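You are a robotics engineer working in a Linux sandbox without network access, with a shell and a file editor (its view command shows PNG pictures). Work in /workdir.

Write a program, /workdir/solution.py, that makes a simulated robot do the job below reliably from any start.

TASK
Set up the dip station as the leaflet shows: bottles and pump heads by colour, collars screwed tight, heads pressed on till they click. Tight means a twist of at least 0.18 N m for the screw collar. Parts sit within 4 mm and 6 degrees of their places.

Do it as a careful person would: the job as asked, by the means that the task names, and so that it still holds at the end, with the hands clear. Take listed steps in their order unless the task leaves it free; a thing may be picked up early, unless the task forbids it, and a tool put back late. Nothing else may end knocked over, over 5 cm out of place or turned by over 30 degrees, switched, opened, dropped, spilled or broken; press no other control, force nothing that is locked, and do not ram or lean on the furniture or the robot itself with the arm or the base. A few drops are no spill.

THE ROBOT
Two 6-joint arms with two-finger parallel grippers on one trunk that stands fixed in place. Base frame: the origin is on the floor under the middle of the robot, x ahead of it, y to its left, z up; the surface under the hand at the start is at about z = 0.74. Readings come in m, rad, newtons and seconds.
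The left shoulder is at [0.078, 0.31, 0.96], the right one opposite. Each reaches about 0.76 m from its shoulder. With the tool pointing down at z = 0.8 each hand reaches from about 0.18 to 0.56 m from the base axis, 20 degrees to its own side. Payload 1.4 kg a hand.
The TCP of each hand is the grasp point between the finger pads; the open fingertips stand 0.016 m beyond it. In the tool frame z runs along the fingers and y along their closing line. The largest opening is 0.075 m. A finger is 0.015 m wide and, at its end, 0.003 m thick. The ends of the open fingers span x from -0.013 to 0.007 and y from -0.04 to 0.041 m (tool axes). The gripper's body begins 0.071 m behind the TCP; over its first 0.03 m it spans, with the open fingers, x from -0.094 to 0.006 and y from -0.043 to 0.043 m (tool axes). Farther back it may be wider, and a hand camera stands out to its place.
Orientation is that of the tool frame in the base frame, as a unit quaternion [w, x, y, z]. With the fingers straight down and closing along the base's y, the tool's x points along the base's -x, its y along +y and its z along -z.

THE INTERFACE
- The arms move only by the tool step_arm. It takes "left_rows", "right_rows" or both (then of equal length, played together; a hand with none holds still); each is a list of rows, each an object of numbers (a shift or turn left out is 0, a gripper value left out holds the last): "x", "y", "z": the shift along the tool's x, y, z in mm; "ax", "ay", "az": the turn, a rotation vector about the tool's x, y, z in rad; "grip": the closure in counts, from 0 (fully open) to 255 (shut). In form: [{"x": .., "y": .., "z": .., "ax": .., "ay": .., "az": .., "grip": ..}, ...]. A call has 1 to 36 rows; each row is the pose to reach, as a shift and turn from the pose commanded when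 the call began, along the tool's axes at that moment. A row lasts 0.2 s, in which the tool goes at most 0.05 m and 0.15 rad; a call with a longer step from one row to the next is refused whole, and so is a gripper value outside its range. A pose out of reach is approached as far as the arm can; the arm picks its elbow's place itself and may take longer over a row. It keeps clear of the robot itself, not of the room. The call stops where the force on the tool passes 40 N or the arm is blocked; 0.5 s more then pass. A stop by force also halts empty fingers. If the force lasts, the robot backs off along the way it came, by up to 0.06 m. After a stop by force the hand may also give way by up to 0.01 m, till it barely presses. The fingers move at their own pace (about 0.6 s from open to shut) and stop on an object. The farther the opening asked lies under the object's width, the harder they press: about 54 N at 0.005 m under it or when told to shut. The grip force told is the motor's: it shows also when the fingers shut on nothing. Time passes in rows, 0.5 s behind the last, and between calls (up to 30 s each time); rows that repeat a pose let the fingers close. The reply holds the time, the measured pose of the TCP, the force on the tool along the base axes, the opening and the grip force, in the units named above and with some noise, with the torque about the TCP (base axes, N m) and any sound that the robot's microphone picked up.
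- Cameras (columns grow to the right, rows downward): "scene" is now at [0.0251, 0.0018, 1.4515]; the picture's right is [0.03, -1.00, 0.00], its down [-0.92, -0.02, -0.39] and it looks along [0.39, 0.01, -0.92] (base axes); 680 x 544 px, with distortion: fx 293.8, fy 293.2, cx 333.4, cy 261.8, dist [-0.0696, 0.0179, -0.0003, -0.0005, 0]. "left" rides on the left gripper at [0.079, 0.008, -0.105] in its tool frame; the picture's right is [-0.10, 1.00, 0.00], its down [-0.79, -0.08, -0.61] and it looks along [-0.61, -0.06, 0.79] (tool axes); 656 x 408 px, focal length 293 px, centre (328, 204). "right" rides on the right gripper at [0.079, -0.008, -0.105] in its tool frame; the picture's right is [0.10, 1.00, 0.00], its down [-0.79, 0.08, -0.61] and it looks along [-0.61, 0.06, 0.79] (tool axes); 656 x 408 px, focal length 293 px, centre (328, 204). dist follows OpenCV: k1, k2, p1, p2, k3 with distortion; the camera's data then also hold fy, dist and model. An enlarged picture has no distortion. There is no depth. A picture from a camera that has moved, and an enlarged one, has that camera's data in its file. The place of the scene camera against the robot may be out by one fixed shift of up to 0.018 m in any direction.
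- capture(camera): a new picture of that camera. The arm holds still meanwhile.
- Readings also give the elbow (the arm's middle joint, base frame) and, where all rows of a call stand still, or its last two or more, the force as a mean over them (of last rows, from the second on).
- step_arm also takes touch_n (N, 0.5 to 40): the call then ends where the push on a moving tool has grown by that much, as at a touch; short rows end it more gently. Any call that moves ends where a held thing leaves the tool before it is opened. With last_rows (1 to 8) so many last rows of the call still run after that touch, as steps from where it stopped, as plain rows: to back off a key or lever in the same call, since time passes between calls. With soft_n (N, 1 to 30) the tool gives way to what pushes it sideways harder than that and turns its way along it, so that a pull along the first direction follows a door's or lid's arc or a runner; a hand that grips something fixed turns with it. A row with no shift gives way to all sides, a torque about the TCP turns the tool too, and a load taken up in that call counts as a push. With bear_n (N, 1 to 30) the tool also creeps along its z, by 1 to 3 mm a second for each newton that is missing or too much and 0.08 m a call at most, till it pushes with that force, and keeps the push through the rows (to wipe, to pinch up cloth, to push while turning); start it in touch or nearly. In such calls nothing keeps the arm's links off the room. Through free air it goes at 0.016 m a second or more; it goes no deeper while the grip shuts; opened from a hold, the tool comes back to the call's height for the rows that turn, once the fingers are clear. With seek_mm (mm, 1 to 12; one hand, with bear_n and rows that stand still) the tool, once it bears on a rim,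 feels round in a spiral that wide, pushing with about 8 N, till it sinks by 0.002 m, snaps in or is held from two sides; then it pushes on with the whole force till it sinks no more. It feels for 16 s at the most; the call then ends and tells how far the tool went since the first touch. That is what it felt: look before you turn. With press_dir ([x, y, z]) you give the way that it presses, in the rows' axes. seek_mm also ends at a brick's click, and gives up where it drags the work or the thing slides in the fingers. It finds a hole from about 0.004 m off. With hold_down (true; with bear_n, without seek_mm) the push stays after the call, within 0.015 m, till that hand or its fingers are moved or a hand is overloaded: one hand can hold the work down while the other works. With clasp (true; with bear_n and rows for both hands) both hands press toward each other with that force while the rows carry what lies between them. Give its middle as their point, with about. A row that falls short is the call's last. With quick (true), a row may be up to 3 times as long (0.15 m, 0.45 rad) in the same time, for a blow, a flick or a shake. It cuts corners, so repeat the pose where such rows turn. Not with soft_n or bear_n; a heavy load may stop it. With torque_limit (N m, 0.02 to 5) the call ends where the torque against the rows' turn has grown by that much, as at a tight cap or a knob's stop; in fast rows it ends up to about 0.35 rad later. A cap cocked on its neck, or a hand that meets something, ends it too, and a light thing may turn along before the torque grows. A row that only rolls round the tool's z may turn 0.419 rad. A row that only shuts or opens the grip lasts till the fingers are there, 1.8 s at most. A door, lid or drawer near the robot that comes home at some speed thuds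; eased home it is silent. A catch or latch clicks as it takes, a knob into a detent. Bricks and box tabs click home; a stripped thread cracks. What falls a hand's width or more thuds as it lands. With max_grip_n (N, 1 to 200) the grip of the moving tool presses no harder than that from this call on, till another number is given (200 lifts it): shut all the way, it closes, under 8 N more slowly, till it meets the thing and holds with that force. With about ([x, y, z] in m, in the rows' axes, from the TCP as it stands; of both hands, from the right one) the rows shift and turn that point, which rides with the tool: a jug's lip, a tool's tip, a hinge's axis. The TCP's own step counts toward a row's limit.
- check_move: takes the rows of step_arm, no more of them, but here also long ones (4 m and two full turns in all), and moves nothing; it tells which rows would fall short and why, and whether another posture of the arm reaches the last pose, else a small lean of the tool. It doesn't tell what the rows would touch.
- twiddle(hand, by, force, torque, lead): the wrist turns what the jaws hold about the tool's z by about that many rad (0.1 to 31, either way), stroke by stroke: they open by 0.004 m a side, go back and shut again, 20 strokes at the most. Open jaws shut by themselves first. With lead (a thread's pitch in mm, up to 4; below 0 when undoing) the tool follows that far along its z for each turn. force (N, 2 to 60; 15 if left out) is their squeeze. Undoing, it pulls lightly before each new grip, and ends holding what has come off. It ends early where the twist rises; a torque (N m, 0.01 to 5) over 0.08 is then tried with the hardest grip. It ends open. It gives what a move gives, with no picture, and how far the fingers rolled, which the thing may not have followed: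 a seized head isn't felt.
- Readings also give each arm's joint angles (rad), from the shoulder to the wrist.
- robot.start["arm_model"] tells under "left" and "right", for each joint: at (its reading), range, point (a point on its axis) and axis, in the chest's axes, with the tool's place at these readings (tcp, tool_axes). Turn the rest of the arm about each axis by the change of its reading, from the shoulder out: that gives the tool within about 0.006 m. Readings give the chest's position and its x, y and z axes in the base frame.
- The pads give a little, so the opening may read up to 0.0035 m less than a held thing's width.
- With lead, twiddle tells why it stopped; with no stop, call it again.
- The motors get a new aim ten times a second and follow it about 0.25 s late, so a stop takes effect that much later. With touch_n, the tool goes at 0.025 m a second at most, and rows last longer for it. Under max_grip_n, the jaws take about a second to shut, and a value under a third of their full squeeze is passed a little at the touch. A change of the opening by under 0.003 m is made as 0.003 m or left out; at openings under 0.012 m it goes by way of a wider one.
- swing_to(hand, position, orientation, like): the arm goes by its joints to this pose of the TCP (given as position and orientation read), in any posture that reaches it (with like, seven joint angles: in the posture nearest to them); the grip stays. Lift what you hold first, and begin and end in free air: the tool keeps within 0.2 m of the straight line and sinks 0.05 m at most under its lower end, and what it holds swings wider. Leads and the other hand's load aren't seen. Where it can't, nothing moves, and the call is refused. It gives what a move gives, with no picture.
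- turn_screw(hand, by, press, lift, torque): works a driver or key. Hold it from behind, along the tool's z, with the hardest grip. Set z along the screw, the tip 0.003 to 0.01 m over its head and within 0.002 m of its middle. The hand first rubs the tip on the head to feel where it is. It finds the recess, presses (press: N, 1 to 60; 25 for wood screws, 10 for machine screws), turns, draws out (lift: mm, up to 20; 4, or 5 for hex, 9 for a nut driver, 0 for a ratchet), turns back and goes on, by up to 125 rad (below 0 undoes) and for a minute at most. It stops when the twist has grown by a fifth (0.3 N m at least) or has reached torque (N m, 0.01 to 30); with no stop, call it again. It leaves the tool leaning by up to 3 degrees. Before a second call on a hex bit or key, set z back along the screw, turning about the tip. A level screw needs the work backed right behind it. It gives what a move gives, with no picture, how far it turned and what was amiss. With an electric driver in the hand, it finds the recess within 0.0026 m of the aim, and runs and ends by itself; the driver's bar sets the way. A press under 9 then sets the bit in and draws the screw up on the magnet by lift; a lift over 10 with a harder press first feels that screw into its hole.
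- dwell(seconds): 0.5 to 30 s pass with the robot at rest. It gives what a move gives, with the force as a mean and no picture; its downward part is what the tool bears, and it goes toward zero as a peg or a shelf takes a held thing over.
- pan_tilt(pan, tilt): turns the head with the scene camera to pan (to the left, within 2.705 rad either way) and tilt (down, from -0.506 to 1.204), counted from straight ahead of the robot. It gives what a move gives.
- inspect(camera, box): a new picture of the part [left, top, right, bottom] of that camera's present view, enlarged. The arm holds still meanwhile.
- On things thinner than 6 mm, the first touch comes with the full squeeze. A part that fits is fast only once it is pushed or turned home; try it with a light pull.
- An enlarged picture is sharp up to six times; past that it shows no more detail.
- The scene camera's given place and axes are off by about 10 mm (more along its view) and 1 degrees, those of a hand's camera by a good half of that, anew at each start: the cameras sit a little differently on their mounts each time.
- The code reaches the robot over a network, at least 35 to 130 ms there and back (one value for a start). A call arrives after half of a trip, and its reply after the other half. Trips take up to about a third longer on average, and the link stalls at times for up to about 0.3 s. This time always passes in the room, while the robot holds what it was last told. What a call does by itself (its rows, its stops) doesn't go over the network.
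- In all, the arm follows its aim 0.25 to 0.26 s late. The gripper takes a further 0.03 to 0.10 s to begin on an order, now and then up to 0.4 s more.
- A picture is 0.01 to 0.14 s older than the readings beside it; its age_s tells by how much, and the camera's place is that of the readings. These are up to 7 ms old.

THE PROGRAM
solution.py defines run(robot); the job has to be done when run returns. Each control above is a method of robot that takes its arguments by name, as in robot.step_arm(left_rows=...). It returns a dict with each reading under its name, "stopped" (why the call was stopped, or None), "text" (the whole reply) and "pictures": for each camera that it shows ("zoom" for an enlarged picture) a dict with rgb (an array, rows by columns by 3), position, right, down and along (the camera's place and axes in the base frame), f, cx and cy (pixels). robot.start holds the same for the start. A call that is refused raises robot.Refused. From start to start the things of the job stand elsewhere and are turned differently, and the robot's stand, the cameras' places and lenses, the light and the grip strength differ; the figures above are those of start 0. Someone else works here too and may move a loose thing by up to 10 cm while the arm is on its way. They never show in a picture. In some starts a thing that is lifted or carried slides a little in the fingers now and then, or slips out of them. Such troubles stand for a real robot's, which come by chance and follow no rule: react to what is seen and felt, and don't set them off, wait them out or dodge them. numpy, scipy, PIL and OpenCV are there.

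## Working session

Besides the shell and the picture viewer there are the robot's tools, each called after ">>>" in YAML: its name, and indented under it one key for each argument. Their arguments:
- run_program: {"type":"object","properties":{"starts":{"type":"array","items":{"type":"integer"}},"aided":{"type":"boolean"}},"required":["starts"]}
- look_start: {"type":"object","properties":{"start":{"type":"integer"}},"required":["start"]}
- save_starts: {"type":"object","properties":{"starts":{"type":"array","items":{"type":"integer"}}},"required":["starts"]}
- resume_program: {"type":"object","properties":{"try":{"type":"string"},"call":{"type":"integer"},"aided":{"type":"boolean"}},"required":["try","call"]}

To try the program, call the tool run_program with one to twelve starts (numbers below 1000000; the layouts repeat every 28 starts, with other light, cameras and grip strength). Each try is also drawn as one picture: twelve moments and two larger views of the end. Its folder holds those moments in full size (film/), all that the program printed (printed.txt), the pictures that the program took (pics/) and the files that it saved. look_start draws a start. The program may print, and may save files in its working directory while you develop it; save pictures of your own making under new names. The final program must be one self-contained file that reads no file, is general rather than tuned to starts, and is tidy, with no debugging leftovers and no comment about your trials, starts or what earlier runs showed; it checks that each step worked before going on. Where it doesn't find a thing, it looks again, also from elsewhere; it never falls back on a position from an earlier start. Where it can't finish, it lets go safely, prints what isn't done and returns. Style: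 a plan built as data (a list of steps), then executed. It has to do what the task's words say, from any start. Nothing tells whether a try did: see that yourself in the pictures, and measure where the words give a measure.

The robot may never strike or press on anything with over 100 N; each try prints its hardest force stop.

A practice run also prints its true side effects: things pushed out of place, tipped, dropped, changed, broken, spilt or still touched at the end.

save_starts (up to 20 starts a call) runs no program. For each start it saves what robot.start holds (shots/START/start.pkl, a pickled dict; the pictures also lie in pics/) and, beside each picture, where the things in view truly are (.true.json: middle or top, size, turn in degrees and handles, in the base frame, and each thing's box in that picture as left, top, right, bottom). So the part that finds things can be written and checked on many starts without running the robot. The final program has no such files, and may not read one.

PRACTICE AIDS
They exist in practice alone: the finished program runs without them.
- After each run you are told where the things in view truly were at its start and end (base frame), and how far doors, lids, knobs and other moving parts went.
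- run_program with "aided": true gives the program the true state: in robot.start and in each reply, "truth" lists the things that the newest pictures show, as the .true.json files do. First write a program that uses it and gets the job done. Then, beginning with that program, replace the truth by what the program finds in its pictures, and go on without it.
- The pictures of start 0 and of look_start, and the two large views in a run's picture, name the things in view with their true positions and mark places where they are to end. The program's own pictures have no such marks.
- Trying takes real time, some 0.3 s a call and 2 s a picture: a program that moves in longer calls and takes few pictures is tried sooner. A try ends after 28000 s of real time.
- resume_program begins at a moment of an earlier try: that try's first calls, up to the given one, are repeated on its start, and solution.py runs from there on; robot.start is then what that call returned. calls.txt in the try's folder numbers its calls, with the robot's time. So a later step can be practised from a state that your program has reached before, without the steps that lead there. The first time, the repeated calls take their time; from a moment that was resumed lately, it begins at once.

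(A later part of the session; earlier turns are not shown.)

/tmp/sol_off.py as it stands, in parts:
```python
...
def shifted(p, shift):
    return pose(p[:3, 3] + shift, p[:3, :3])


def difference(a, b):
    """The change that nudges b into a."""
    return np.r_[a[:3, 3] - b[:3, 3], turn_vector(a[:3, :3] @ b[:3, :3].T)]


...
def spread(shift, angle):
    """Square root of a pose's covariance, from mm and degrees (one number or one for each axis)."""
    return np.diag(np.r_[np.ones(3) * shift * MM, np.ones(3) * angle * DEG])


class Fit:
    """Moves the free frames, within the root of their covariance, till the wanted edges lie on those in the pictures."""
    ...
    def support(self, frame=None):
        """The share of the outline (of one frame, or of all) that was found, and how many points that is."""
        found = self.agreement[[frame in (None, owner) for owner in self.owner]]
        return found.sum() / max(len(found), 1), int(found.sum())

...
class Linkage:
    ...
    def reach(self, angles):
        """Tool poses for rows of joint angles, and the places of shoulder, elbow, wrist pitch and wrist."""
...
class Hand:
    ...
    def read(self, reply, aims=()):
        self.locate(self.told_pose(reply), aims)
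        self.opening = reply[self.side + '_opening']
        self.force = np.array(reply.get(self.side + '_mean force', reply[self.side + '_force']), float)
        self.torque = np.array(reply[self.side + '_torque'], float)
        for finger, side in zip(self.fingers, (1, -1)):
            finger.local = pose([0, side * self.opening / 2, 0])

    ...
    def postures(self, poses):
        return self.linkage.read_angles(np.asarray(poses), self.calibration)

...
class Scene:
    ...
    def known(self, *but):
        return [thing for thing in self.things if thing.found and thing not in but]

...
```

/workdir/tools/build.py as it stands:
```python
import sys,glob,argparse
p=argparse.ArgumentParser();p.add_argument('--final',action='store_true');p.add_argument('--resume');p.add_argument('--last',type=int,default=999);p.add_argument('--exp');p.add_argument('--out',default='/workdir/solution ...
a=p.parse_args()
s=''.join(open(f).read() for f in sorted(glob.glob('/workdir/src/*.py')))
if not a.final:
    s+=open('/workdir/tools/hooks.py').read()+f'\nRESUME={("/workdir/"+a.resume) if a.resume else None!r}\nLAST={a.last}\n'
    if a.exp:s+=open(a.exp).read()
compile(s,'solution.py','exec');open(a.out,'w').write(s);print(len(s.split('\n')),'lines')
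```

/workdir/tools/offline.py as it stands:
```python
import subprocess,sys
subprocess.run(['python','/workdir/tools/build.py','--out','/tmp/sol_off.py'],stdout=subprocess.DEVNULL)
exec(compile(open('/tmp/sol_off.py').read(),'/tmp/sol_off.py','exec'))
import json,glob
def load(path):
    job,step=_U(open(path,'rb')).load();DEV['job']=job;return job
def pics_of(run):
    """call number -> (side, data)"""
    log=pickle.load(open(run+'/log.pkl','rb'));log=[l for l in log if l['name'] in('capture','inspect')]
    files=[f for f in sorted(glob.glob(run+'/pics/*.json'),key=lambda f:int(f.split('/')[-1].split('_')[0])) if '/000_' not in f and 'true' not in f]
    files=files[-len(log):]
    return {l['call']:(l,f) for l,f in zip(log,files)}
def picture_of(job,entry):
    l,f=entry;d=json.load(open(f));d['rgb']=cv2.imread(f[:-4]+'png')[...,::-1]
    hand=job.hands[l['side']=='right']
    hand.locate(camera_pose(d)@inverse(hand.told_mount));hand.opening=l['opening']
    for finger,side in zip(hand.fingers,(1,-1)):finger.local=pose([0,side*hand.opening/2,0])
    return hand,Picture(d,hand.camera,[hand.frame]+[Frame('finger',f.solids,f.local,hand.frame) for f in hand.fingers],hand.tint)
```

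View /tmp/m.png

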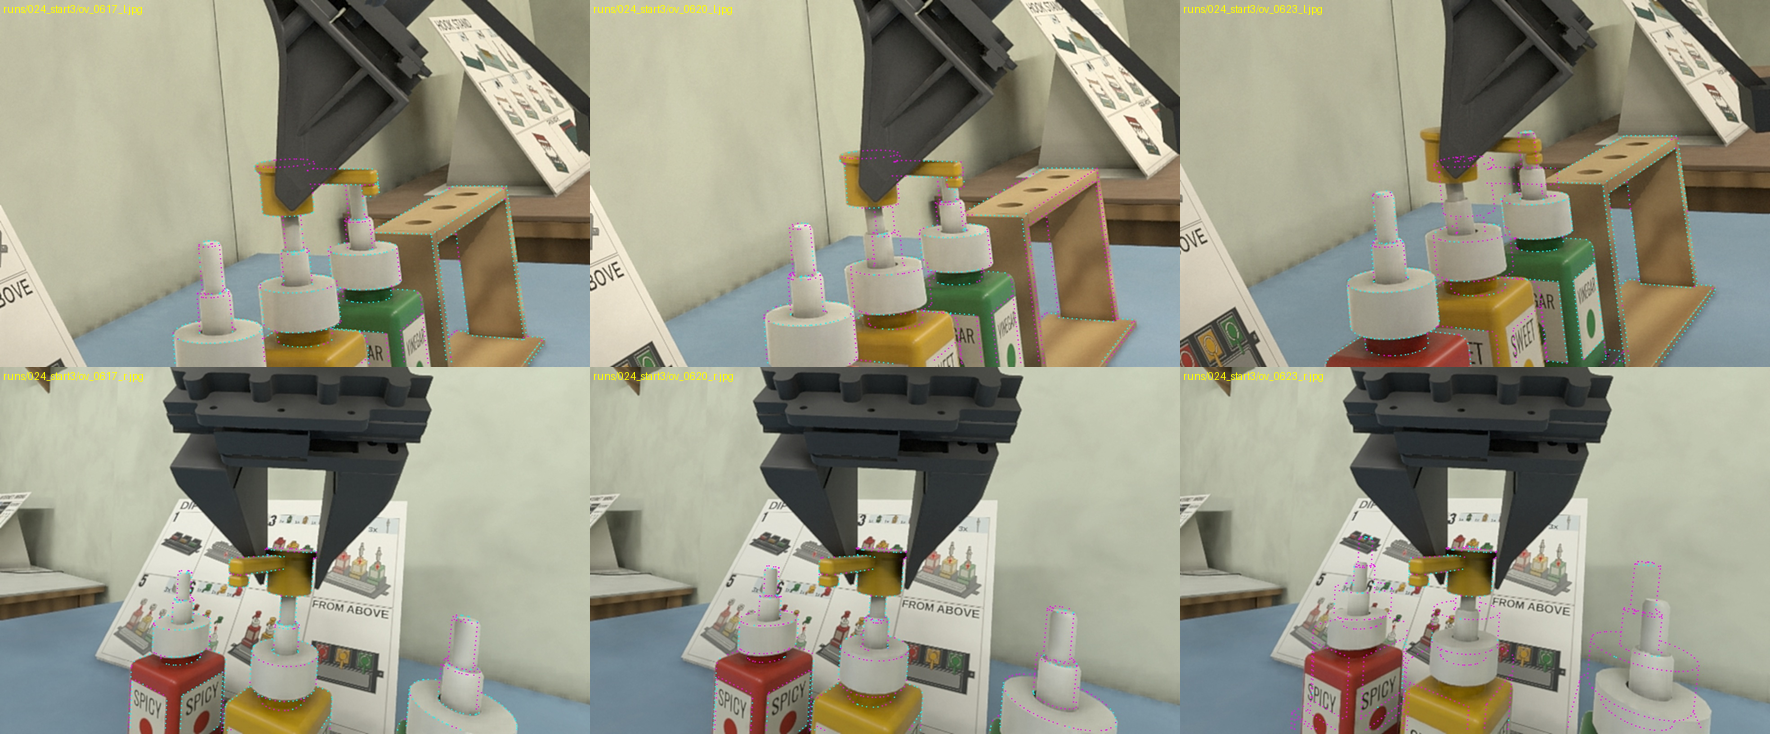

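```bash
cd /workdir; cat > /tmp/b.py <<'E'
exec(open('/workdir/tools/offline.py').read())
np.set_printoptions(precision=2)
run='/workdir/runs/024_start3'
import glob
ck=sorted(glob.glob(run+'/ck_*'));print(ck)
P=pics_of(run);L={l['call']:l for l in pickle.load(open(run+'/log.pkl','rb'))}
res=[]
for c,dz in((616,0),(619,5),(622,14),(625,3)):
    job=load(run+'/ck_0614.pkl' if run+'/ck_0614.pkl' in ck else ck[1]);sc=job.scene
    h,p=picture_of(job,P[c]);q=h.readings.copy()
    h.frame.local=shifted(h.pose,[dz*.3e-3,0,dz*1e-3])
    W=[sc.station,sc.bottles['red'],sc.bottles['green'],sc.collars[0],sc.collars[2],sc.pumps[0],sc.pumps[2]]
    for s in(1,.4):f=Fit([p],[sc.table]+sc.known(),W,[h.frame],spread(6*s,1.5*s))
    qt=h.postures([h.pose])[0];head=h.held
    pz=h.linkage.reach(q[None])[0][0];J=np.array([difference(x,pz) for x in h.linkage.reach(q+1e-5*np.eye(6))[0]])/1e-5
    l=L[c-1];tau=-J@np.r_[l['force'],l['torque']]
    res.append((q,qt,tau,l['aim']))
    print(c,'%.2f'%f.support()[0],'head',difference(head.world,sc.bottles['yellow'].world)/U,'\n  tau',tau,'flex',(q-qt-res[0][0]+res[0][1])*1e3,'\n  total',(l['aim']-res[0][3]-qt+res[0][1])*1e3)
print(h.calibration[6:10],J[:,:3])
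E
python /tmp/b.py
```

```text
['/workdir/runs/024_start3/ck_0577.pkl', '/workdir/runs/024_start3/ck_0614.pkl', '/workdir/runs/024_start3/ck_0632.pkl']
616 0.70 head [  3.48   1.89 162.13  -0.19  -0.07  -0.71] 
  tau [-0.18  0.42  0.04 -0.12  0.05 -0.04] flex [0. 0. 0. 0. 0. 0.] 
  total [0. 0. 0. 0. 0. 0.]
619 0.71 head [  7.37   3.15 158.41   0.12  -0.64  -0.84] 
  tau [-0.07  7.17  3.72  0.77 -0.07  0.01] flex [-0.01  7.16 -1.45  5.05 -2.06 -2.83] 
  total [ 0.81 22.61 22.04 72.73 -2.82 -1.19]
622 0.68 head [  7.39   3.23 154.32   0.31  -1.11  -0.94] 
  tau [ 0.08 13.92  7.18  1.46 -0.21  0.  ] flex [-1.1  27.54 -7.01 21.52 -4.18 -5.1 ] 
  total [  0.02  64.43   9.19 158.88  -7.3   -2.32]
625 0.67 head [  7.48   3.77 154.62   0.36  -1.21  -1.  ] 
  tau [-0.42 21.05 10.75  2.16 -0.14 -0.05] flex [-0.36 11.52 -9.25  4.33 -4.26 -3.84] 
  total [ -0.37  12.43 -11.59   7.16  -4.81  -2.54]
[0.01 0.   0.01 0.02] [[-0.29  0.55  0.  ]
 [-0.05 -0.03 -0.61]
 [-0.19 -0.11 -0.4 ]
 [-0.17 -0.09 -0.15]
 [ 0.07 -0.15  0.01]
 [-0.02  0.04  0.  ]]
```

```bash
cd /workdir && ls && wc -l src/*.py tools/*.py && cat src/a_math.py src/b_solid.py src/c_models.py
```

```text
pics
runs
shots
solution.py
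src
start0
tools
view
    82 src/a_math.py
   129 src/b_solid.py
    81 src/c_models.py
   328 src/d_vision.py
   277 src/e_arm.py
   198 src/f_scene.py
   174 src/g_plan.py
   250 src/h_job.py
    31 tools/base.py
     8 tools/build.py
    70 tools/dev.py
    26 tools/dry.py
     5 tools/ed.py
    13 tools/exp_collar1.py
   117 tools/hooks.py
    34 tools/kin.py
    15 tools/mont.py
    18 tools/offline.py
    38 tools/shape.py
    60 tools/shapes.py
    26 tools/world.py
  1980 total
from collections import namedtuple
from itertools import permutations

import cv2
import numpy as np
from scipy.linalg import block_diag
from scipy.ndimage import distance_transform_edt
from scipy.spatial import ConvexHull
from scipy.spatial.transform import Rotation

MM = 1e-3
DEG = np.pi / 180
UP = np.array([0., 0., 1.])


# ---------------------------------------------------------------- poses

def turn(vector):
    return Rotation.from_rotvec(np.asarray(vector, float)).as_matrix()


def turn_vector(matrix):
    return Rotation.from_matrix(matrix).as_rotvec()


def pose(position=(0, 0, 0), axes=None):
    out = np.eye(4)
    out[:3, 3] = position
    if axes is not None:
        out[:3, :3] = axes
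    return out


def upright(position, yaw=0.):
    return pose(position, turn(UP * yaw))


def inverse(p):
    return pose(-p[:3, :3].T @ p[:3, 3], p[:3, :3].T)


def apply(p, points):
    return np.asarray(points) @ p[:3, :3].T + p[:3, 3]


def nudged(p, change):
    """A pose shifted by change[:3] and turned about its own origin by change[3:] (outer axes)."""
    return pose(p[:3, 3] + change[:3], turn(change[3:]) @ p[:3, :3])


def shifted(p, shift):
    return pose(p[:3, 3] + shift, p[:3, :3])


def difference(a, b):
    """The change that nudges b into a."""
    return np.r_[a[:3, 3] - b[:3, 3], turn_vector(a[:3, :3] @ b[:3, :3].T)]


def tool_axes(heading, lean):
    """Fingers pointing down, leaning out by `lean` toward `heading`, closing along a level line."""
    return turn(UP * heading) @ turn([0, -lean, 0]) @ np.diag([-1., 1., -1.])


def yaw_of(p):
    return np.arctan2(p[1, 0] - p[0, 1], p[0, 0] + p[1, 1])


def tilt_of(p):
    return np.arccos(np.clip(p[2, 2], -1, 1))


def wrap(angle, period=2 * np.pi):
    return (angle + period / 2) % period - period / 2


def norm(v):
    return np.linalg.norm(v, axis=-1)


def unit(v):
    return v / np.maximum(norm(v), 1e-12)[..., None]


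# ---------------------------------------------------------------- shapes

PAINTS = ('any', 'hole', 'table', 'finger', 'black', 'red', 'yellow', 'green', 'white', 'wood', 'steel')
TELLING = range(PAINTS.index('black'), len(PAINTS))


class Solid:
    """A convex piece of one paint, from its corner points in mm. Its edges are looked for unless mute."""

    def __init__(self, points, paint, mute=False):
        points = np.asarray(points, float) * MM
        hull = ConvexHull(points)
        self.points = points[hull.vertices]
        self.paint, self.mute = PAINTS.index(paint), mute
        _, first = np.unique(np.round(hull.equations * [1e4, 1e4, 1e4, 1e5]), axis=0, return_index=True)
        self.planes = hull.equations[first]
        self.low, self.high = points.min(0), points.max(0)
        self.centre = (self.low + self.high) / 2
        self.radius = norm(points - self.centre).max()
        face = np.repeat(np.arange(len(hull.simplices)), 3)
        other = hull.neighbors.ravel()
        ends = np.stack([np.roll(hull.simplices, -k, 1).ravel() for k in (1, 2)], 1)
        left, right = hull.equations[face, :3], hull.equations[other, :3]
        keep = (face < other) & (np.sum(left * right, 1) < 1 - 1e-7)
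        self.edges = np.hstack([points[ends[:, 0]], points[ends[:, 1]], left, right])[keep]


def box(x, y, z, paint, **options):
    return Solid([(a, b, c) for a in x for b in y for c in z], paint, **options)


def lathe(profile, paint, sides=24, at=(0, 0), **options):
    """A round piece from (radius, height) pairs."""
    angles = np.arange(sides) * 2 * np.pi / sides
    grow = 2 / (1 + np.cos(np.pi / sides))
    return Solid([(at[0] + grow * r * np.cos(a), at[1] + grow * r * np.sin(a), z)
                  for r, z in profile for a in angles], paint, **options)


def rounded_box(x, y, z, radius, paint, bevels=(0, 0)):
    """A box with round upright edges, whose lower and upper edges are rounded by the bevels."""
    steps = np.radians([0, 30, 60, 90])
    rings = [(radius - bevel * (1 - np.cos(a)), level + inward * bevel * (1 - np.sin(a)))
             for level, inward, bevel in zip(z, (1, -1), bevels) for a in steps]
    points = [(cx + sx * r * np.cos(a), cy + sy * r * np.sin(a), height) for r, height in rings for a in steps
              for sx, cx in ((-1, x[0] + radius), (1, x[1] - radius)) for sy, cy in ((-1, y[0] + radius), (1, y[1] - radius))]
    return Solid(np.unique(np.round(points, 6), axis=0), paint)


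def walls(x, y, z, thickness, paint, **options):
    """Four walls whose outer faces span x and y."""
    return [box((x[0], x[0] + thickness), y, z, paint, **options), box((x[1] - thickness, x[1]), y, z, paint, **options),
            box(x, (y[0], y[0] + thickness), z, paint, **options), box(x, (y[1] - thickness, y[1]), z, paint, **options)]


class Frame:
    """A place, given in its parent's axes, and the solids that ride on it."""

    def __init__(self, name, solids=(), local=None, parent=None):
        self.name, self.solids, self.parent = name, list(solids), parent
        self.local = np.eye(4) if local is None else local

    @property
    def world(self):
        return self.local if self.parent is None else self.parent.world @ self.local

    @property
    def position(self):
        return self.world[:3, 3]

    def chain(self):
        return [self] + (self.parent.chain() if self.parent else [])

    def hand_to(self, parent):
        world = self.world
        self.parent = parent
        self.local = world if parent is None else inverse(parent.world) @ world


def cast(frames, eye, rays):
    """What each unit ray from the eye meets first: distance, normal, paint, frame and solid numbers."""
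    count = len(rays)
    distance, normal = np.full(count, np.inf), np.zeros((count, 3))
    paint, owner, piece = np.zeros(count, int), np.full(count, -1), np.full(count, -1)
    for i, frame in enumerate(frames):
        world = frame.world
        origin, local = apply(inverse(world), eye), rays @ world[:3, :3]
        for j, solid in enumerate(frame.solids):
            to_centre = solid.centre - origin
            gap = to_centre @ to_centre - solid.radius ** 2
            near = np.flatnonzero(local @ to_centre > np.sqrt(gap)) if gap > 0 else np.arange(count)
            if not len(near):
                continue
            height = solid.planes[:, :3] @ origin + solid.planes[:, 3]
            slope = local[near] @ solid.planes[:, :3].T
            slope[np.abs(slope) < 1e-12] = 1e-12
            along = -height / slope
            entries = np.where(slope < 0, along, -np.inf)
            face = entries.argmax(1)
            enter = entries[np.arange(len(near)), face]
            hit = (enter > 0) & (enter <= np.where(slope > 0, along, np.inf).min(1)) & (enter < distance[near] - 1e-7)
            near = near[hit]
            distance[near], normal[near] = enter[hit], solid.planes[face[hit], :3] @ world[:3, :3].T
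            paint[near], owner[near], piece[near] = solid.paint, i, j
    return distance, normal, paint, owner, piece


def gaps(frames, points, cap=0.06):
    """How far each point is from the nearest solid at least, up to a cap."""
    out = np.full(len(points), cap)
    for frame in frames:
        local = apply(inverse(frame.world), points)
        low, high = np.min([s.low for s in frame.solids], 0), np.max([s.high for s in frame.solids], 0)
        close = np.flatnonzero(np.all((local > low - cap) & (local < high + cap), 1))
        local = local[close]
        for solid in frame.solids:
            near = np.all((local > solid.low - cap) & (local < solid.high + cap), 1)
            gap = (local[near] @ solid.planes[:, :3].T + solid.planes[:, 3]).max(1)
            out[close[near]] = np.minimum(out[close[near]], gap)
    return out


def skin(solids, spacing):
    """Points along the solids' edges, about this far apart."""
    edges = np.vstack([solid.edges for solid in solids])
    points = np.vstack([np.linspace(e[:3], e[3:6], int(norm(e[3:6] - e[:3]) / spacing) + 2) for e in edges])
    return points[np.unique(np.round(points / spacing), axis=0, return_index=True)[1]]


# ---------------------------------------------------------------- the things of the job (mm, origin at the foot)

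COLOURS = ('red', 'yellow', 'green')
POCKET_Y = (85, 0, -85)
RACK_Y = (60, 0, -60)
PLATE_TOP, POCKET_TOP, RECESS_X, RECESS_TOP = 6, 46.3, -67.7, 14
NECK_TOP, FLANGE, BARREL_TOP, STEM_TOP, RACK_TOP = 122, 110, 132, 152, 120
THREAD_START, THREAD_END, PITCH, SOCKET = 116, 110, 3, 10


def station_solids(labels):
    solids = [box((-104.8, 35.3), (-134.9, 134.9), (0, PLATE_TOP), 'black'),
              box((-47.3, -22.6), (-157, 157), (0, 3), 'black'),
              *walls((RECESS_X - 29.5, RECESS_X + 29.5), (-114.4, 114.4), (PLATE_TOP, RECESS_TOP), 4, 'black')]
    for y, colour in zip(POCKET_Y, labels):
        solids += walls((-30.5, 30.5), (y - 30.5, y + 30.5), (PLATE_TOP, POCKET_TOP), 6, 'black')
        solids.append(box((-30.7, -29.5), (y - 26.2, y + 26.2), (26, 44.4), colour))
    return solids


def bottle_solids(colour):
    return [rounded_box((-24, 24), (-24, 24), (0, 102), 5.4, colour, bevels=(1, 5)),
            lathe([(13.3, 102), (13.3, NECK_TOP)], colour), lathe([(9.2, 121), (9.2, 122.05)], 'hole'),
            box((-24.2, 24.2), (-18.1, 18.1), (49.6, 90.4), 'white'), box((-18.1, 18.1), (-24.2, 24.2), (49.6, 90.4), 'white')]


def head_solids(colour):
    """The spout points along -x."""
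    cap = [(14, 20.5), (14.7, 20.8), (15, 21.5), (15, 23), (14.7, 23.7), (14, 24)]
    return [lathe([(12.9, 0), (12.9, 21)], colour), lathe(cap, colour),
            rounded_box((-47.8, 0), (-3.5, 3.5), (14, 20.8), 1.3, colour, bevels=(1.2, 1.2)),
            rounded_box((-47.8, -41), (-3.4, 3.4), (8.7, 14.3), 1.3, colour, bevels=(1.2, 1.2))]


RACK = [box((-35, 35), (-100, 100), (0, 3.9), 'wood'), box((-21.7, 21.7), (-99.8, 99.8), (111.8, 119.6), 'wood'),
        *(box((-21.7, 21.7), (side * 90.2, side * 99.8), (3.9, 119.6), 'wood') for side in (-1, 1))]
PUMP = [lathe([(3, 0), (3, 69.3)], 'white', 12), lathe([(3, 69.3), (7.9, 79.5), (7.9, FLANGE)], 'white'),
        lathe([(13, FLANGE), (13, 111.8)], 'white'), lathe([(6.9, 111.8), (6.9, BARREL_TOP - 1), (6, BARREL_TOP)], 'white'),
        lathe([(4.45, BARREL_TOP), (4.45, STEM_TOP - 1), (3.6, STEM_TOP)], 'white', 16)]
COLLAR = [lathe([(18.9, 0), (18.9, 18)], 'white'), lathe([(7.5, 17), (7.5, 18.05)], 'hole')]
PAN = [rounded_box((-25, 25), (-110, 110), (0, 24), 6, 'steel', bevels=(5, 0))]
PALM = [box((-94, 2), (-43, 43), (-101, -70), 'finger', mute=True)]

# period: the turn after which a thing looks the same; it is pinched at a height, across a width, from some headings,
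# with its axis through this point of the tool.
Kind = namedtuple('Kind', 'period height width headings point')
TIP, ALL_ROUND = np.array([-3, 0, 9]) * MM, np.arange(0, 360, 15)
KINDS = {'station': Kind(360, 0, 0, (), TIP), 'rack': Kind(180, 0, 0, (), TIP),
         'pan': Kind(180, 21 * MM, 50 * MM, (90, 270), TIP),
         'bottle': Kind(90, 78 * MM, 48 * MM, (0, 90, 180, 270), np.array([-4, 0, 1]) * MM),
         'pump': Kind(15, 125.5 * MM, 13.8 * MM, ALL_ROUND, TIP),
         'collar': Kind(15, 12.5 * MM, 37.6 * MM, ALL_ROUND, TIP),
         'head': Kind(360, 15 * MM, 28 * MM, ALL_ROUND[np.abs(wrap(ALL_ROUND, 180)) <= 45], TIP)}


def finger_solids(side, with_bar):
    """One finger in tool axes, its pad at y = 0; side is the sign of y in which it opens."""
    knee = [(6.5, .5, -12.7), (6.5, 6.9, -12.7), (-29.2, .5, -12.7), (-29.2, 4.5, -12.7)]
    tip = [(5.9, .5, 14), (5.9, 2.8, 14), (-5.9, .5, 16), (-5.9, 1.8, 16), (3, .5, 16), (3, 1.8, 16),
           (-11.9, .5, 9.8), (-11.9, 2.5, 9.8)]
    root = [(6.5, 3.5, -51.2), (6.5, 22.8, -51.2), (-58.8, 2.3, -51.2), (-58.8, 12.5, -51.2),
            (6.5, 3.5, -60), (6.5, 23, -60), (-65.6, 2.3, -60), (-65.6, 14.5, -60)]
    return [*(Solid(np.array(points) * [1, side, 1], 'finger') for points in (tip + knee, knee + root)),
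            box((-70, 7.5), (-36 * side * with_bar, 24 * side), (-76 if with_bar else -63, -58), 'finger', mute=True)]


# Each paint's range of redness, blueness and brightness against the grey fingers, and how sharply that range ends.
SHADES = {'table': ((-.24, .1, 3.9), (-.12, .24, 5.5), (.04, .04, .2)),
          'black': ((-.09, -.05, 2.3), (.03, .1, 4.5), (.04, .04, .2)),
          'finger': ((-.07, -.05, 2.5), (.04, .08, 4.6), (.04, .04, .2)),
          'red': ((.6, -.45, 3), (2, .3, 5.2), (.2, .2, .2)),
          'yellow': ((.12, -2.8, 3), (.5, -.65, 5.3), (.08, .2, .2)),
          'green': ((-1.4, -1, 3), (-.4, -.2, 5.1), (.12, .1, .2)),
          'white': ((-.06, -.13, 4.3), (.07, .05, 5.8), (.04, .04, .2)),
          'steel': ((-.2, -.2, 3.5), (.08, .2, 5.8), (.04, .04, .2)),
          'wood': ((.13, -.55, 3.6), (.35, -.22, 5.2), (.06, .08, .2))}
SHADE_LOW, SHADE_HIGH, SHADE_SLACK = (
    np.array([SHADES.get(paint, ((-9,) * 3, (9,) * 3, (1,) * 3))[k] for paint in PAINTS], float) for k in range(3))
FINGER_BRIGHTNESS = 4.25
```

```bash
cd /workdir && cat src/h_job.py
```

```text
# ---------------------------------------------------------------- the job

VIEWS = ((0.30, 0.14, 0.29, -12, 20), (0.42, 0.20, 0.25, -35, 38), (0.33, 0.33, 0.28, 8, 18), (0.34, 0.25, 0.24, -45, 0))
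MORE_VIEWS = ((0.28, 0.22, 0.22, 0, -5), (0.42, 0.40, 0.25, -35, 10), (0.42, 0.10, 0.24, 30, 25), (0.36, 0.06, 0.25, -10, 10),
              (0.30, 0.42, 0.24, 10, 0), (0.48, 0.30, 0.27, 0, 35))


class Job:
    def __init__(self, robot):
        self.scene = Scene(robot)
        self.planner = Planner(self.scene)
        self.hands = self.scene.hands

    def other(self, hand):
        return self.hands[hand is self.hands[0]]

    def travel(self, hand, goal, opening=None):
        reply = hand.follow(self.planner.route(hand, goal, 0.018 if hand.held else 0.03), opening)
        if reply['stopped']:
            raise Trouble(f"the {hand.side} hand was stopped on its way: {reply['stopped']}")

    def park(self, hand, point=None):
        """Takes a hand aside, from where it looks at a point if one is given."""
        goal = view_pose(hand, PARK) if point is None else watch_pose(hand, point)
        if norm(difference(hand.pose, goal) * [1, 1, 1, *[0 if point is None else .3] * 3]) > 0.03:
            self.travel(hand, goal, FULL_OPENING)
            self.scene.look(hand)

    def survey(self):
        scene = self.scene
        for hand in self.hands:
            scene.calibrate_camera(hand)
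        for views in (VIEWS, MORE_VIEWS):
            for hand in self.hands:
                self.park(self.other(hand))
                for view in views:
                    self.travel(hand, view_pose(hand, view))
                    picture, = scene.look(hand)
                    for thing in scene.things[:-3]:
                        if not thing.found and (thing is scene.station or scene.station.found):
                            scene.find(picture, thing)
                    scene.read_labels(picture)
                    if scene.rack.found and not scene.pumps[0].found:
                        for pump, y in zip(scene.pumps, RACK_Y):
                            scene.place(pump, scene.rack.world @ pose(np.array([0, y, RACK_TOP - FLANGE]) * MM),
                                        spread((2, 2, .5), (.5, .5, 0)))
            if all(thing.found for thing in scene.things) and scene.labels():
                break
        self.order = scene.labels()
        scene.station.solids = station_solids(self.order)

    def take(self, hand, thing, grasp):
        scene, width = self.scene, thing.kind.width
        self.travel(hand, backed_off(thing.world @ grasp), FULL_OPENING)
        pictures = scene.look(hand, focus=thing)
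        if not scene.confirm(pictures, thing, thing.on_table(6, 6)):
            scene.find_again(pictures[0], thing)
            raise Trouble(f"the {thing.name} isn't where it was")
        hand.move(backed_off(thing.world @ grasp, 24 * MM), 0.01, opening=width + 14 * MM)
        hand.settle(backed_off(thing.world @ grasp, 24 * MM), 1.5 * MM, 2)
        hand.move(thing.world @ grasp, 0.005, touch_n=8)
        if norm(hand.pose[:3, 3] - (thing.world @ grasp)[:3, 3]) > 9 * MM:
            raise Trouble(f'the fingers met something at the {thing.name}')
        scene.confirm(scene.look(hand, focus=thing), thing, thing.on_table(2, 2))
        hand.settle(thing.world @ grasp, 1.2 * MM, 3)
        hand.still(2, 0.)
        say('  gripped', hand.opening / MM, difference(hand.pose, thing.world @ grasp) / U, hand.force)
        if abs(hand.opening - width) > 5 * MM:
            raise Trouble(f'the fingers missed the {thing.name}')
        lift = self.planner.way_out(thing)
        scene.pick_up(hand, thing)
        hand.move(raised(hand.pose, lift), 0.008)
        scene.look(self.other(hand), focus=thing)
        scene.confirm(scene.look(hand, focus=thing), thing, thing.in_grip(4, 5))

    def watch(self, hand, thing, *beside):
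        """Looks at a thing with the hand at work and, enlarged, with the other one."""
        middle = apply(thing.world, thing.skin.mean(0))
        pictures = self.scene.look(hand, thing) + self.scene.look(self.other(hand), thing, middle)
        return self.scene.confirm(pictures, thing, thing.in_grip(5, 5) if thing.parent else thing.doubt(4, 4, 3, 4), *beside)

    def line_up(self, hand, goal, *beside):
        """Brings the held thing to a pose, which goal() gives by what is known, till the cameras agree."""
        thing = hand.held
        for _ in range(3):
            seen = self.watch(hand, thing, *beside)
            miss = difference(thing.world, goal())
            say('  line up', miss / U)
            if seen and norm(miss * [1, 1, .25, .04, .04, .06]) < 1.3 * MM:
                return
            hand.settle(goal() @ inverse(thing.local), 0.8 * MM, 6)

    def let_go(self, hand, rest, doubt):
        """Opens and backs off. The thing is taken to come to rest as high and as level as the given pose."""
        thing = hand.held
        hand.still(2, thing.kind.width + 7 * MM)
        hand.held = None
        spin = yaw_of(thing.world[:3, :3] @ rest[:3, :3].T)
        self.scene.place(thing, pose(np.r_[thing.position[:2], rest[2, 3]], turn(UP * spin) @ rest[:3, :3]), doubt)
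        hand.move(backed_off(hand.pose), 0.01)
        hand.still(1, FULL_OPENING)

    def relays(self, thing):
        """Places where a thing may be put down to be taken anew, in groups from the handiest on."""
        scene = self.scene
        if thing in scene.pumps:
            return [[Place(raised(bottle.world, (NECK_TOP - FLANGE) * MM), (FLANGE + 8) * MM) for bottle in scene.bottles.values()
                     if all(norm(bottle.position - pump.position) > 0.03 for pump in scene.pumps)]]
        groups = []
        for x in (0.44, 0.36):
            spots = [upright((x, y, TABLE), yaw) for y in np.arange(-0.24, 0.25, 0.06)
                     for yaw in np.arange(0, thing.kind.period, 45) * DEG]
            groups.append([Place(spot, 20 * MM) for spot in spots
                           if gaps(scene.known(thing), apply(spot, thing.skin)).min() > 20 * MM])
        return groups

    def fetch(self, thing, goal):
        """Gets a thing into a hand over its goal, regrasping on the way as needed. Returns the hand and the final pose."""
        for _ in range(4):
            hop, last = self.planner.hop(thing, goal, self.relays(thing))
            hand = hop.hand
            say('HOP', thing.name, hand.side, 'lean %.0f' % (tilt_of(hop.grasp @ np.diag([1, -1, -1, 1])) / DEG), last, hop.place.pose[:3, 3] / MM)
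            self.park(self.other(hand), raised(hop.place.pose, hop.place.lift)[:3, 3])
            self.take(hand, thing, hop.grasp)
            self.travel(hand, raised(hop.place.pose, hop.place.lift) @ inverse(thing.local))
            self.scene.belief.loosen(thing, thing.in_grip(1, 1))
            if last:
                return hand, hop.place.pose
            self.watch(hand, thing)
            self.lower(hand, raised(hop.place.pose, -4 * MM), 3)
            self.let_go(hand, hop.place.pose, thing.on_table(1.5, 1.5))
            self.watch(hand, thing)
        raise Trouble(f"the {thing.name} can't be brought to its place")

    def lower(self, hand, goal, force, step=0.003):
        """Moves the held thing toward a goal till it is pushed back this hard. Returns how far above it stays."""
        hand.move(goal @ inverse(hand.held.local), step, touch_n=force)
        say('  lowered', difference(hand.held.world, goal) / U, hand.force)
        return hand.held.position[2] - goal[2, 3]

    def insert(self, thing, base, seat, depth):
        """Puts a thing into a seat of this depth, given in the axes of its base."""
        hand, goal = self.fetch(thing, Place(base.world @ seat, depth + 10 * MM))
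        seat = inverse(base.world) @ goal
        self.line_up(hand, lambda: raised(base.world @ seat, depth + 6 * MM), base)
        if self.lower(hand, raised(base.world @ seat, -3 * MM), 5) > 3 * MM + depth / 3:
            hand.still(3, bear_n=8, seek_mm=4)
            self.lower(hand, raised(base.world @ seat, -3 * MM), 6)
        thing.seated = True
        self.let_go(hand, base.world @ seat, thing.doubt(1.5, 1.5, 1.5, 1.5))
        self.watch(hand, thing, base)
        say('SEATED', thing.name, difference(thing.world, base.world @ seat) / U)

    def put_pan(self):
        self.insert(self.scene.pan, self.scene.station, pose(np.array([RECESS_X, 0, PLATE_TOP]) * MM), (RECESS_TOP - PLATE_TOP) * MM)

    def put_bottle(self, pocket):
        self.insert(self.scene.bottles[self.order[pocket]], self.scene.station,
                    pose(np.array([0, POCKET_Y[pocket], PLATE_TOP]) * MM), (POCKET_TOP - PLATE_TOP) * MM)

    def put_pump(self, pocket):
        self.insert(self.scene.pumps[pocket], self.scene.bottles[self.order[pocket]], pose(UP * (NECK_TOP - FLANGE) * MM), FLANGE * MM)

    def put_collar(self, pocket):
        pump, bottle, collar = self.scene.pumps[pocket], self.scene.bottles[self.order[pocket]], self.scene.collars[pocket]
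        top = raised(pump.world, STEM_TOP * MM)
        hand, goal = self.fetch(collar, Place(raised(bottle.world, THREAD_START * MM), top[2, 3] - bottle.position[2] - (THREAD_START - 10) * MM))
        self.line_up(hand, lambda: pose(apply(pump.world, UP * (STEM_TOP - 3) * MM + UP * 8 * MM), goal[:3, :3]), pump, bottle)
        for height in (STEM_TOP - 12, BARREL_TOP - 12, FLANGE - 4):
            self.lower(hand, pose(apply(pump.world, UP * height * MM), goal[:3, :3]), 3)
        self.let_go(hand, goal, collar.doubt(2, 3, 1, 0))
        self.watch(hand, collar, pump, bottle)
        collar.seated = True
        say('HUNG', difference(collar.world, bottle.world) / U)

    def screw_collar(self, pocket):
        scene = self.scene
        pump, bottle, collar = scene.pumps[pocket], scene.bottles[self.order[pocket]], scene.collars[pocket]
        hand, lean, first, last = self.planner.arc(collar)
        last, width = max(last, first - 100 * DEG), collar.kind.width
        say('ARC', hand.side, lean / DEG, first / DEG, last / DEG)
        self.park(self.other(hand), collar.position)
        grasp = lambda heading: pose(collar.position) @ grasp_of(collar.kind, heading, lean)
        self.travel(hand, backed_off(grasp(first)), width + 14 * MM)
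        self.watch(hand, collar, pump, bottle)
        hand.move(grasp(first), 0.006, touch_n=8)
        turned = 0
        while turned < 8 * np.pi:
            if turned < 1:
                scene.confirm(scene.look(hand, collar), collar, collar.doubt(1, 2, 1, 0), pump, bottle)
            hand.settle(grasp(first), 1.8 * MM, 3)
            hand.still(2, 0.)
            start = hand.pose
            reply = hand.follow([swung(start, collar.position, angle, angle * PITCH * MM / (2 * np.pi))
                                 for angle in -np.arange(0.08, first - last, 0.08)], torque_limit=0.3)
            stroke = -yaw_of(hand.pose @ inverse(start))
            turned += stroke
            say('  stroke %.0f %.0f' % (stroke / DEG, turned / DEG), np.round(hand.torque, 2).tolist(), hand.force, difference(collar.world, bottle.world)[:3] / MM)
            if reply['stopped']:
                for _ in range(5):
                    hand.follow([swung(hand.pose, collar.position, -0.03)], rest=3)
                    say('    twist', -yaw_of(hand.pose @ inverse(start)) / DEG, np.round(hand.torque, 2).tolist())
                    if hand.torque[2] > 0.4:
                        break
            height = max(collar.position[2] - stroke * PITCH * MM / (2 * np.pi), bottle.position[2] + THREAD_END * MM)
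            scene.place(collar, pose(np.r_[apply(bottle.world, UP * THREAD_END * MM)[:2], height]), collar.doubt(.5, .7, .5, 0))
            hand.still(2, width + 10 * MM)
            if reply['stopped']:
                break
            hand.follow([grasp(heading) for heading in np.linspace(first - stroke, first, int(stroke / 0.12) + 2)[1:]])
        hand.move(backed_off(hand.pose), 0.01)
        self.watch(hand, collar, pump, bottle)
        say('TIGHT', difference(collar.world, bottle.world) / U)

    def put_head(self, pocket):
        scene = self.scene
        pump, bottle, head = scene.pumps[pocket], scene.bottles[self.order[pocket]], scene.heads[self.order[pocket]]
        over = lambda height: pose(apply(pump.world, UP * (STEM_TOP * MM + height)), scene.station.world[:3, :3])
        hand, _ = self.fetch(head, Place(over(-SOCKET * MM), (SOCKET + 10) * MM))
        self.line_up(hand, lambda: over(4 * MM), pump, bottle)
        checkpoint(self, -2)
        self.lower(hand, over(-20 * MM), 3, 0.002)
        self.watch(hand, head, pump, bottle)
        say('ON', difference(head.world, over(0)) / U)
        for _ in range(8):
            reply = hand.press(4, 2)
            say('  press', difference(head.world, over(0)) / U, hand.force, np.round(hand.torque, 2).tolist(), (hand.aim - hand.angles) * 1e3)
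            self.watch(hand, head, pump, bottle)
            if 'click' in reply['text'] or reply['stopped']:
                break
        say('KEYS', list(reply))
        hand.press(-4 * (_ + 1), 4)
        head.seated = True
        self.let_go(hand, over(-SOCKET * MM), head.doubt(2, 4, 1.5, 3))
        self.watch(hand, head, pump, bottle)
        say('HEAD', difference(head.world, over(0)) / U)

    def plan(self):
        return [('survey', self.survey, ()), ('pan', self.put_pan, ()), *(('bottle', self.put_bottle, (k,)) for k in (1, 0, 2)),
                *(('pump', self.put_pump, (k,)) for k in (0, 1, 2)),
                *((name, action, (k,)) for k in (0, 1, 2) for name, action in (('collar', self.put_collar), ('screw', self.screw_collar))),
                *(('head', self.put_head, (k,)) for k in (1, 0, 2))]


def run(robot):
    job = Job(robot)
    for name, action, arguments in job.plan():
        action(*arguments)
```

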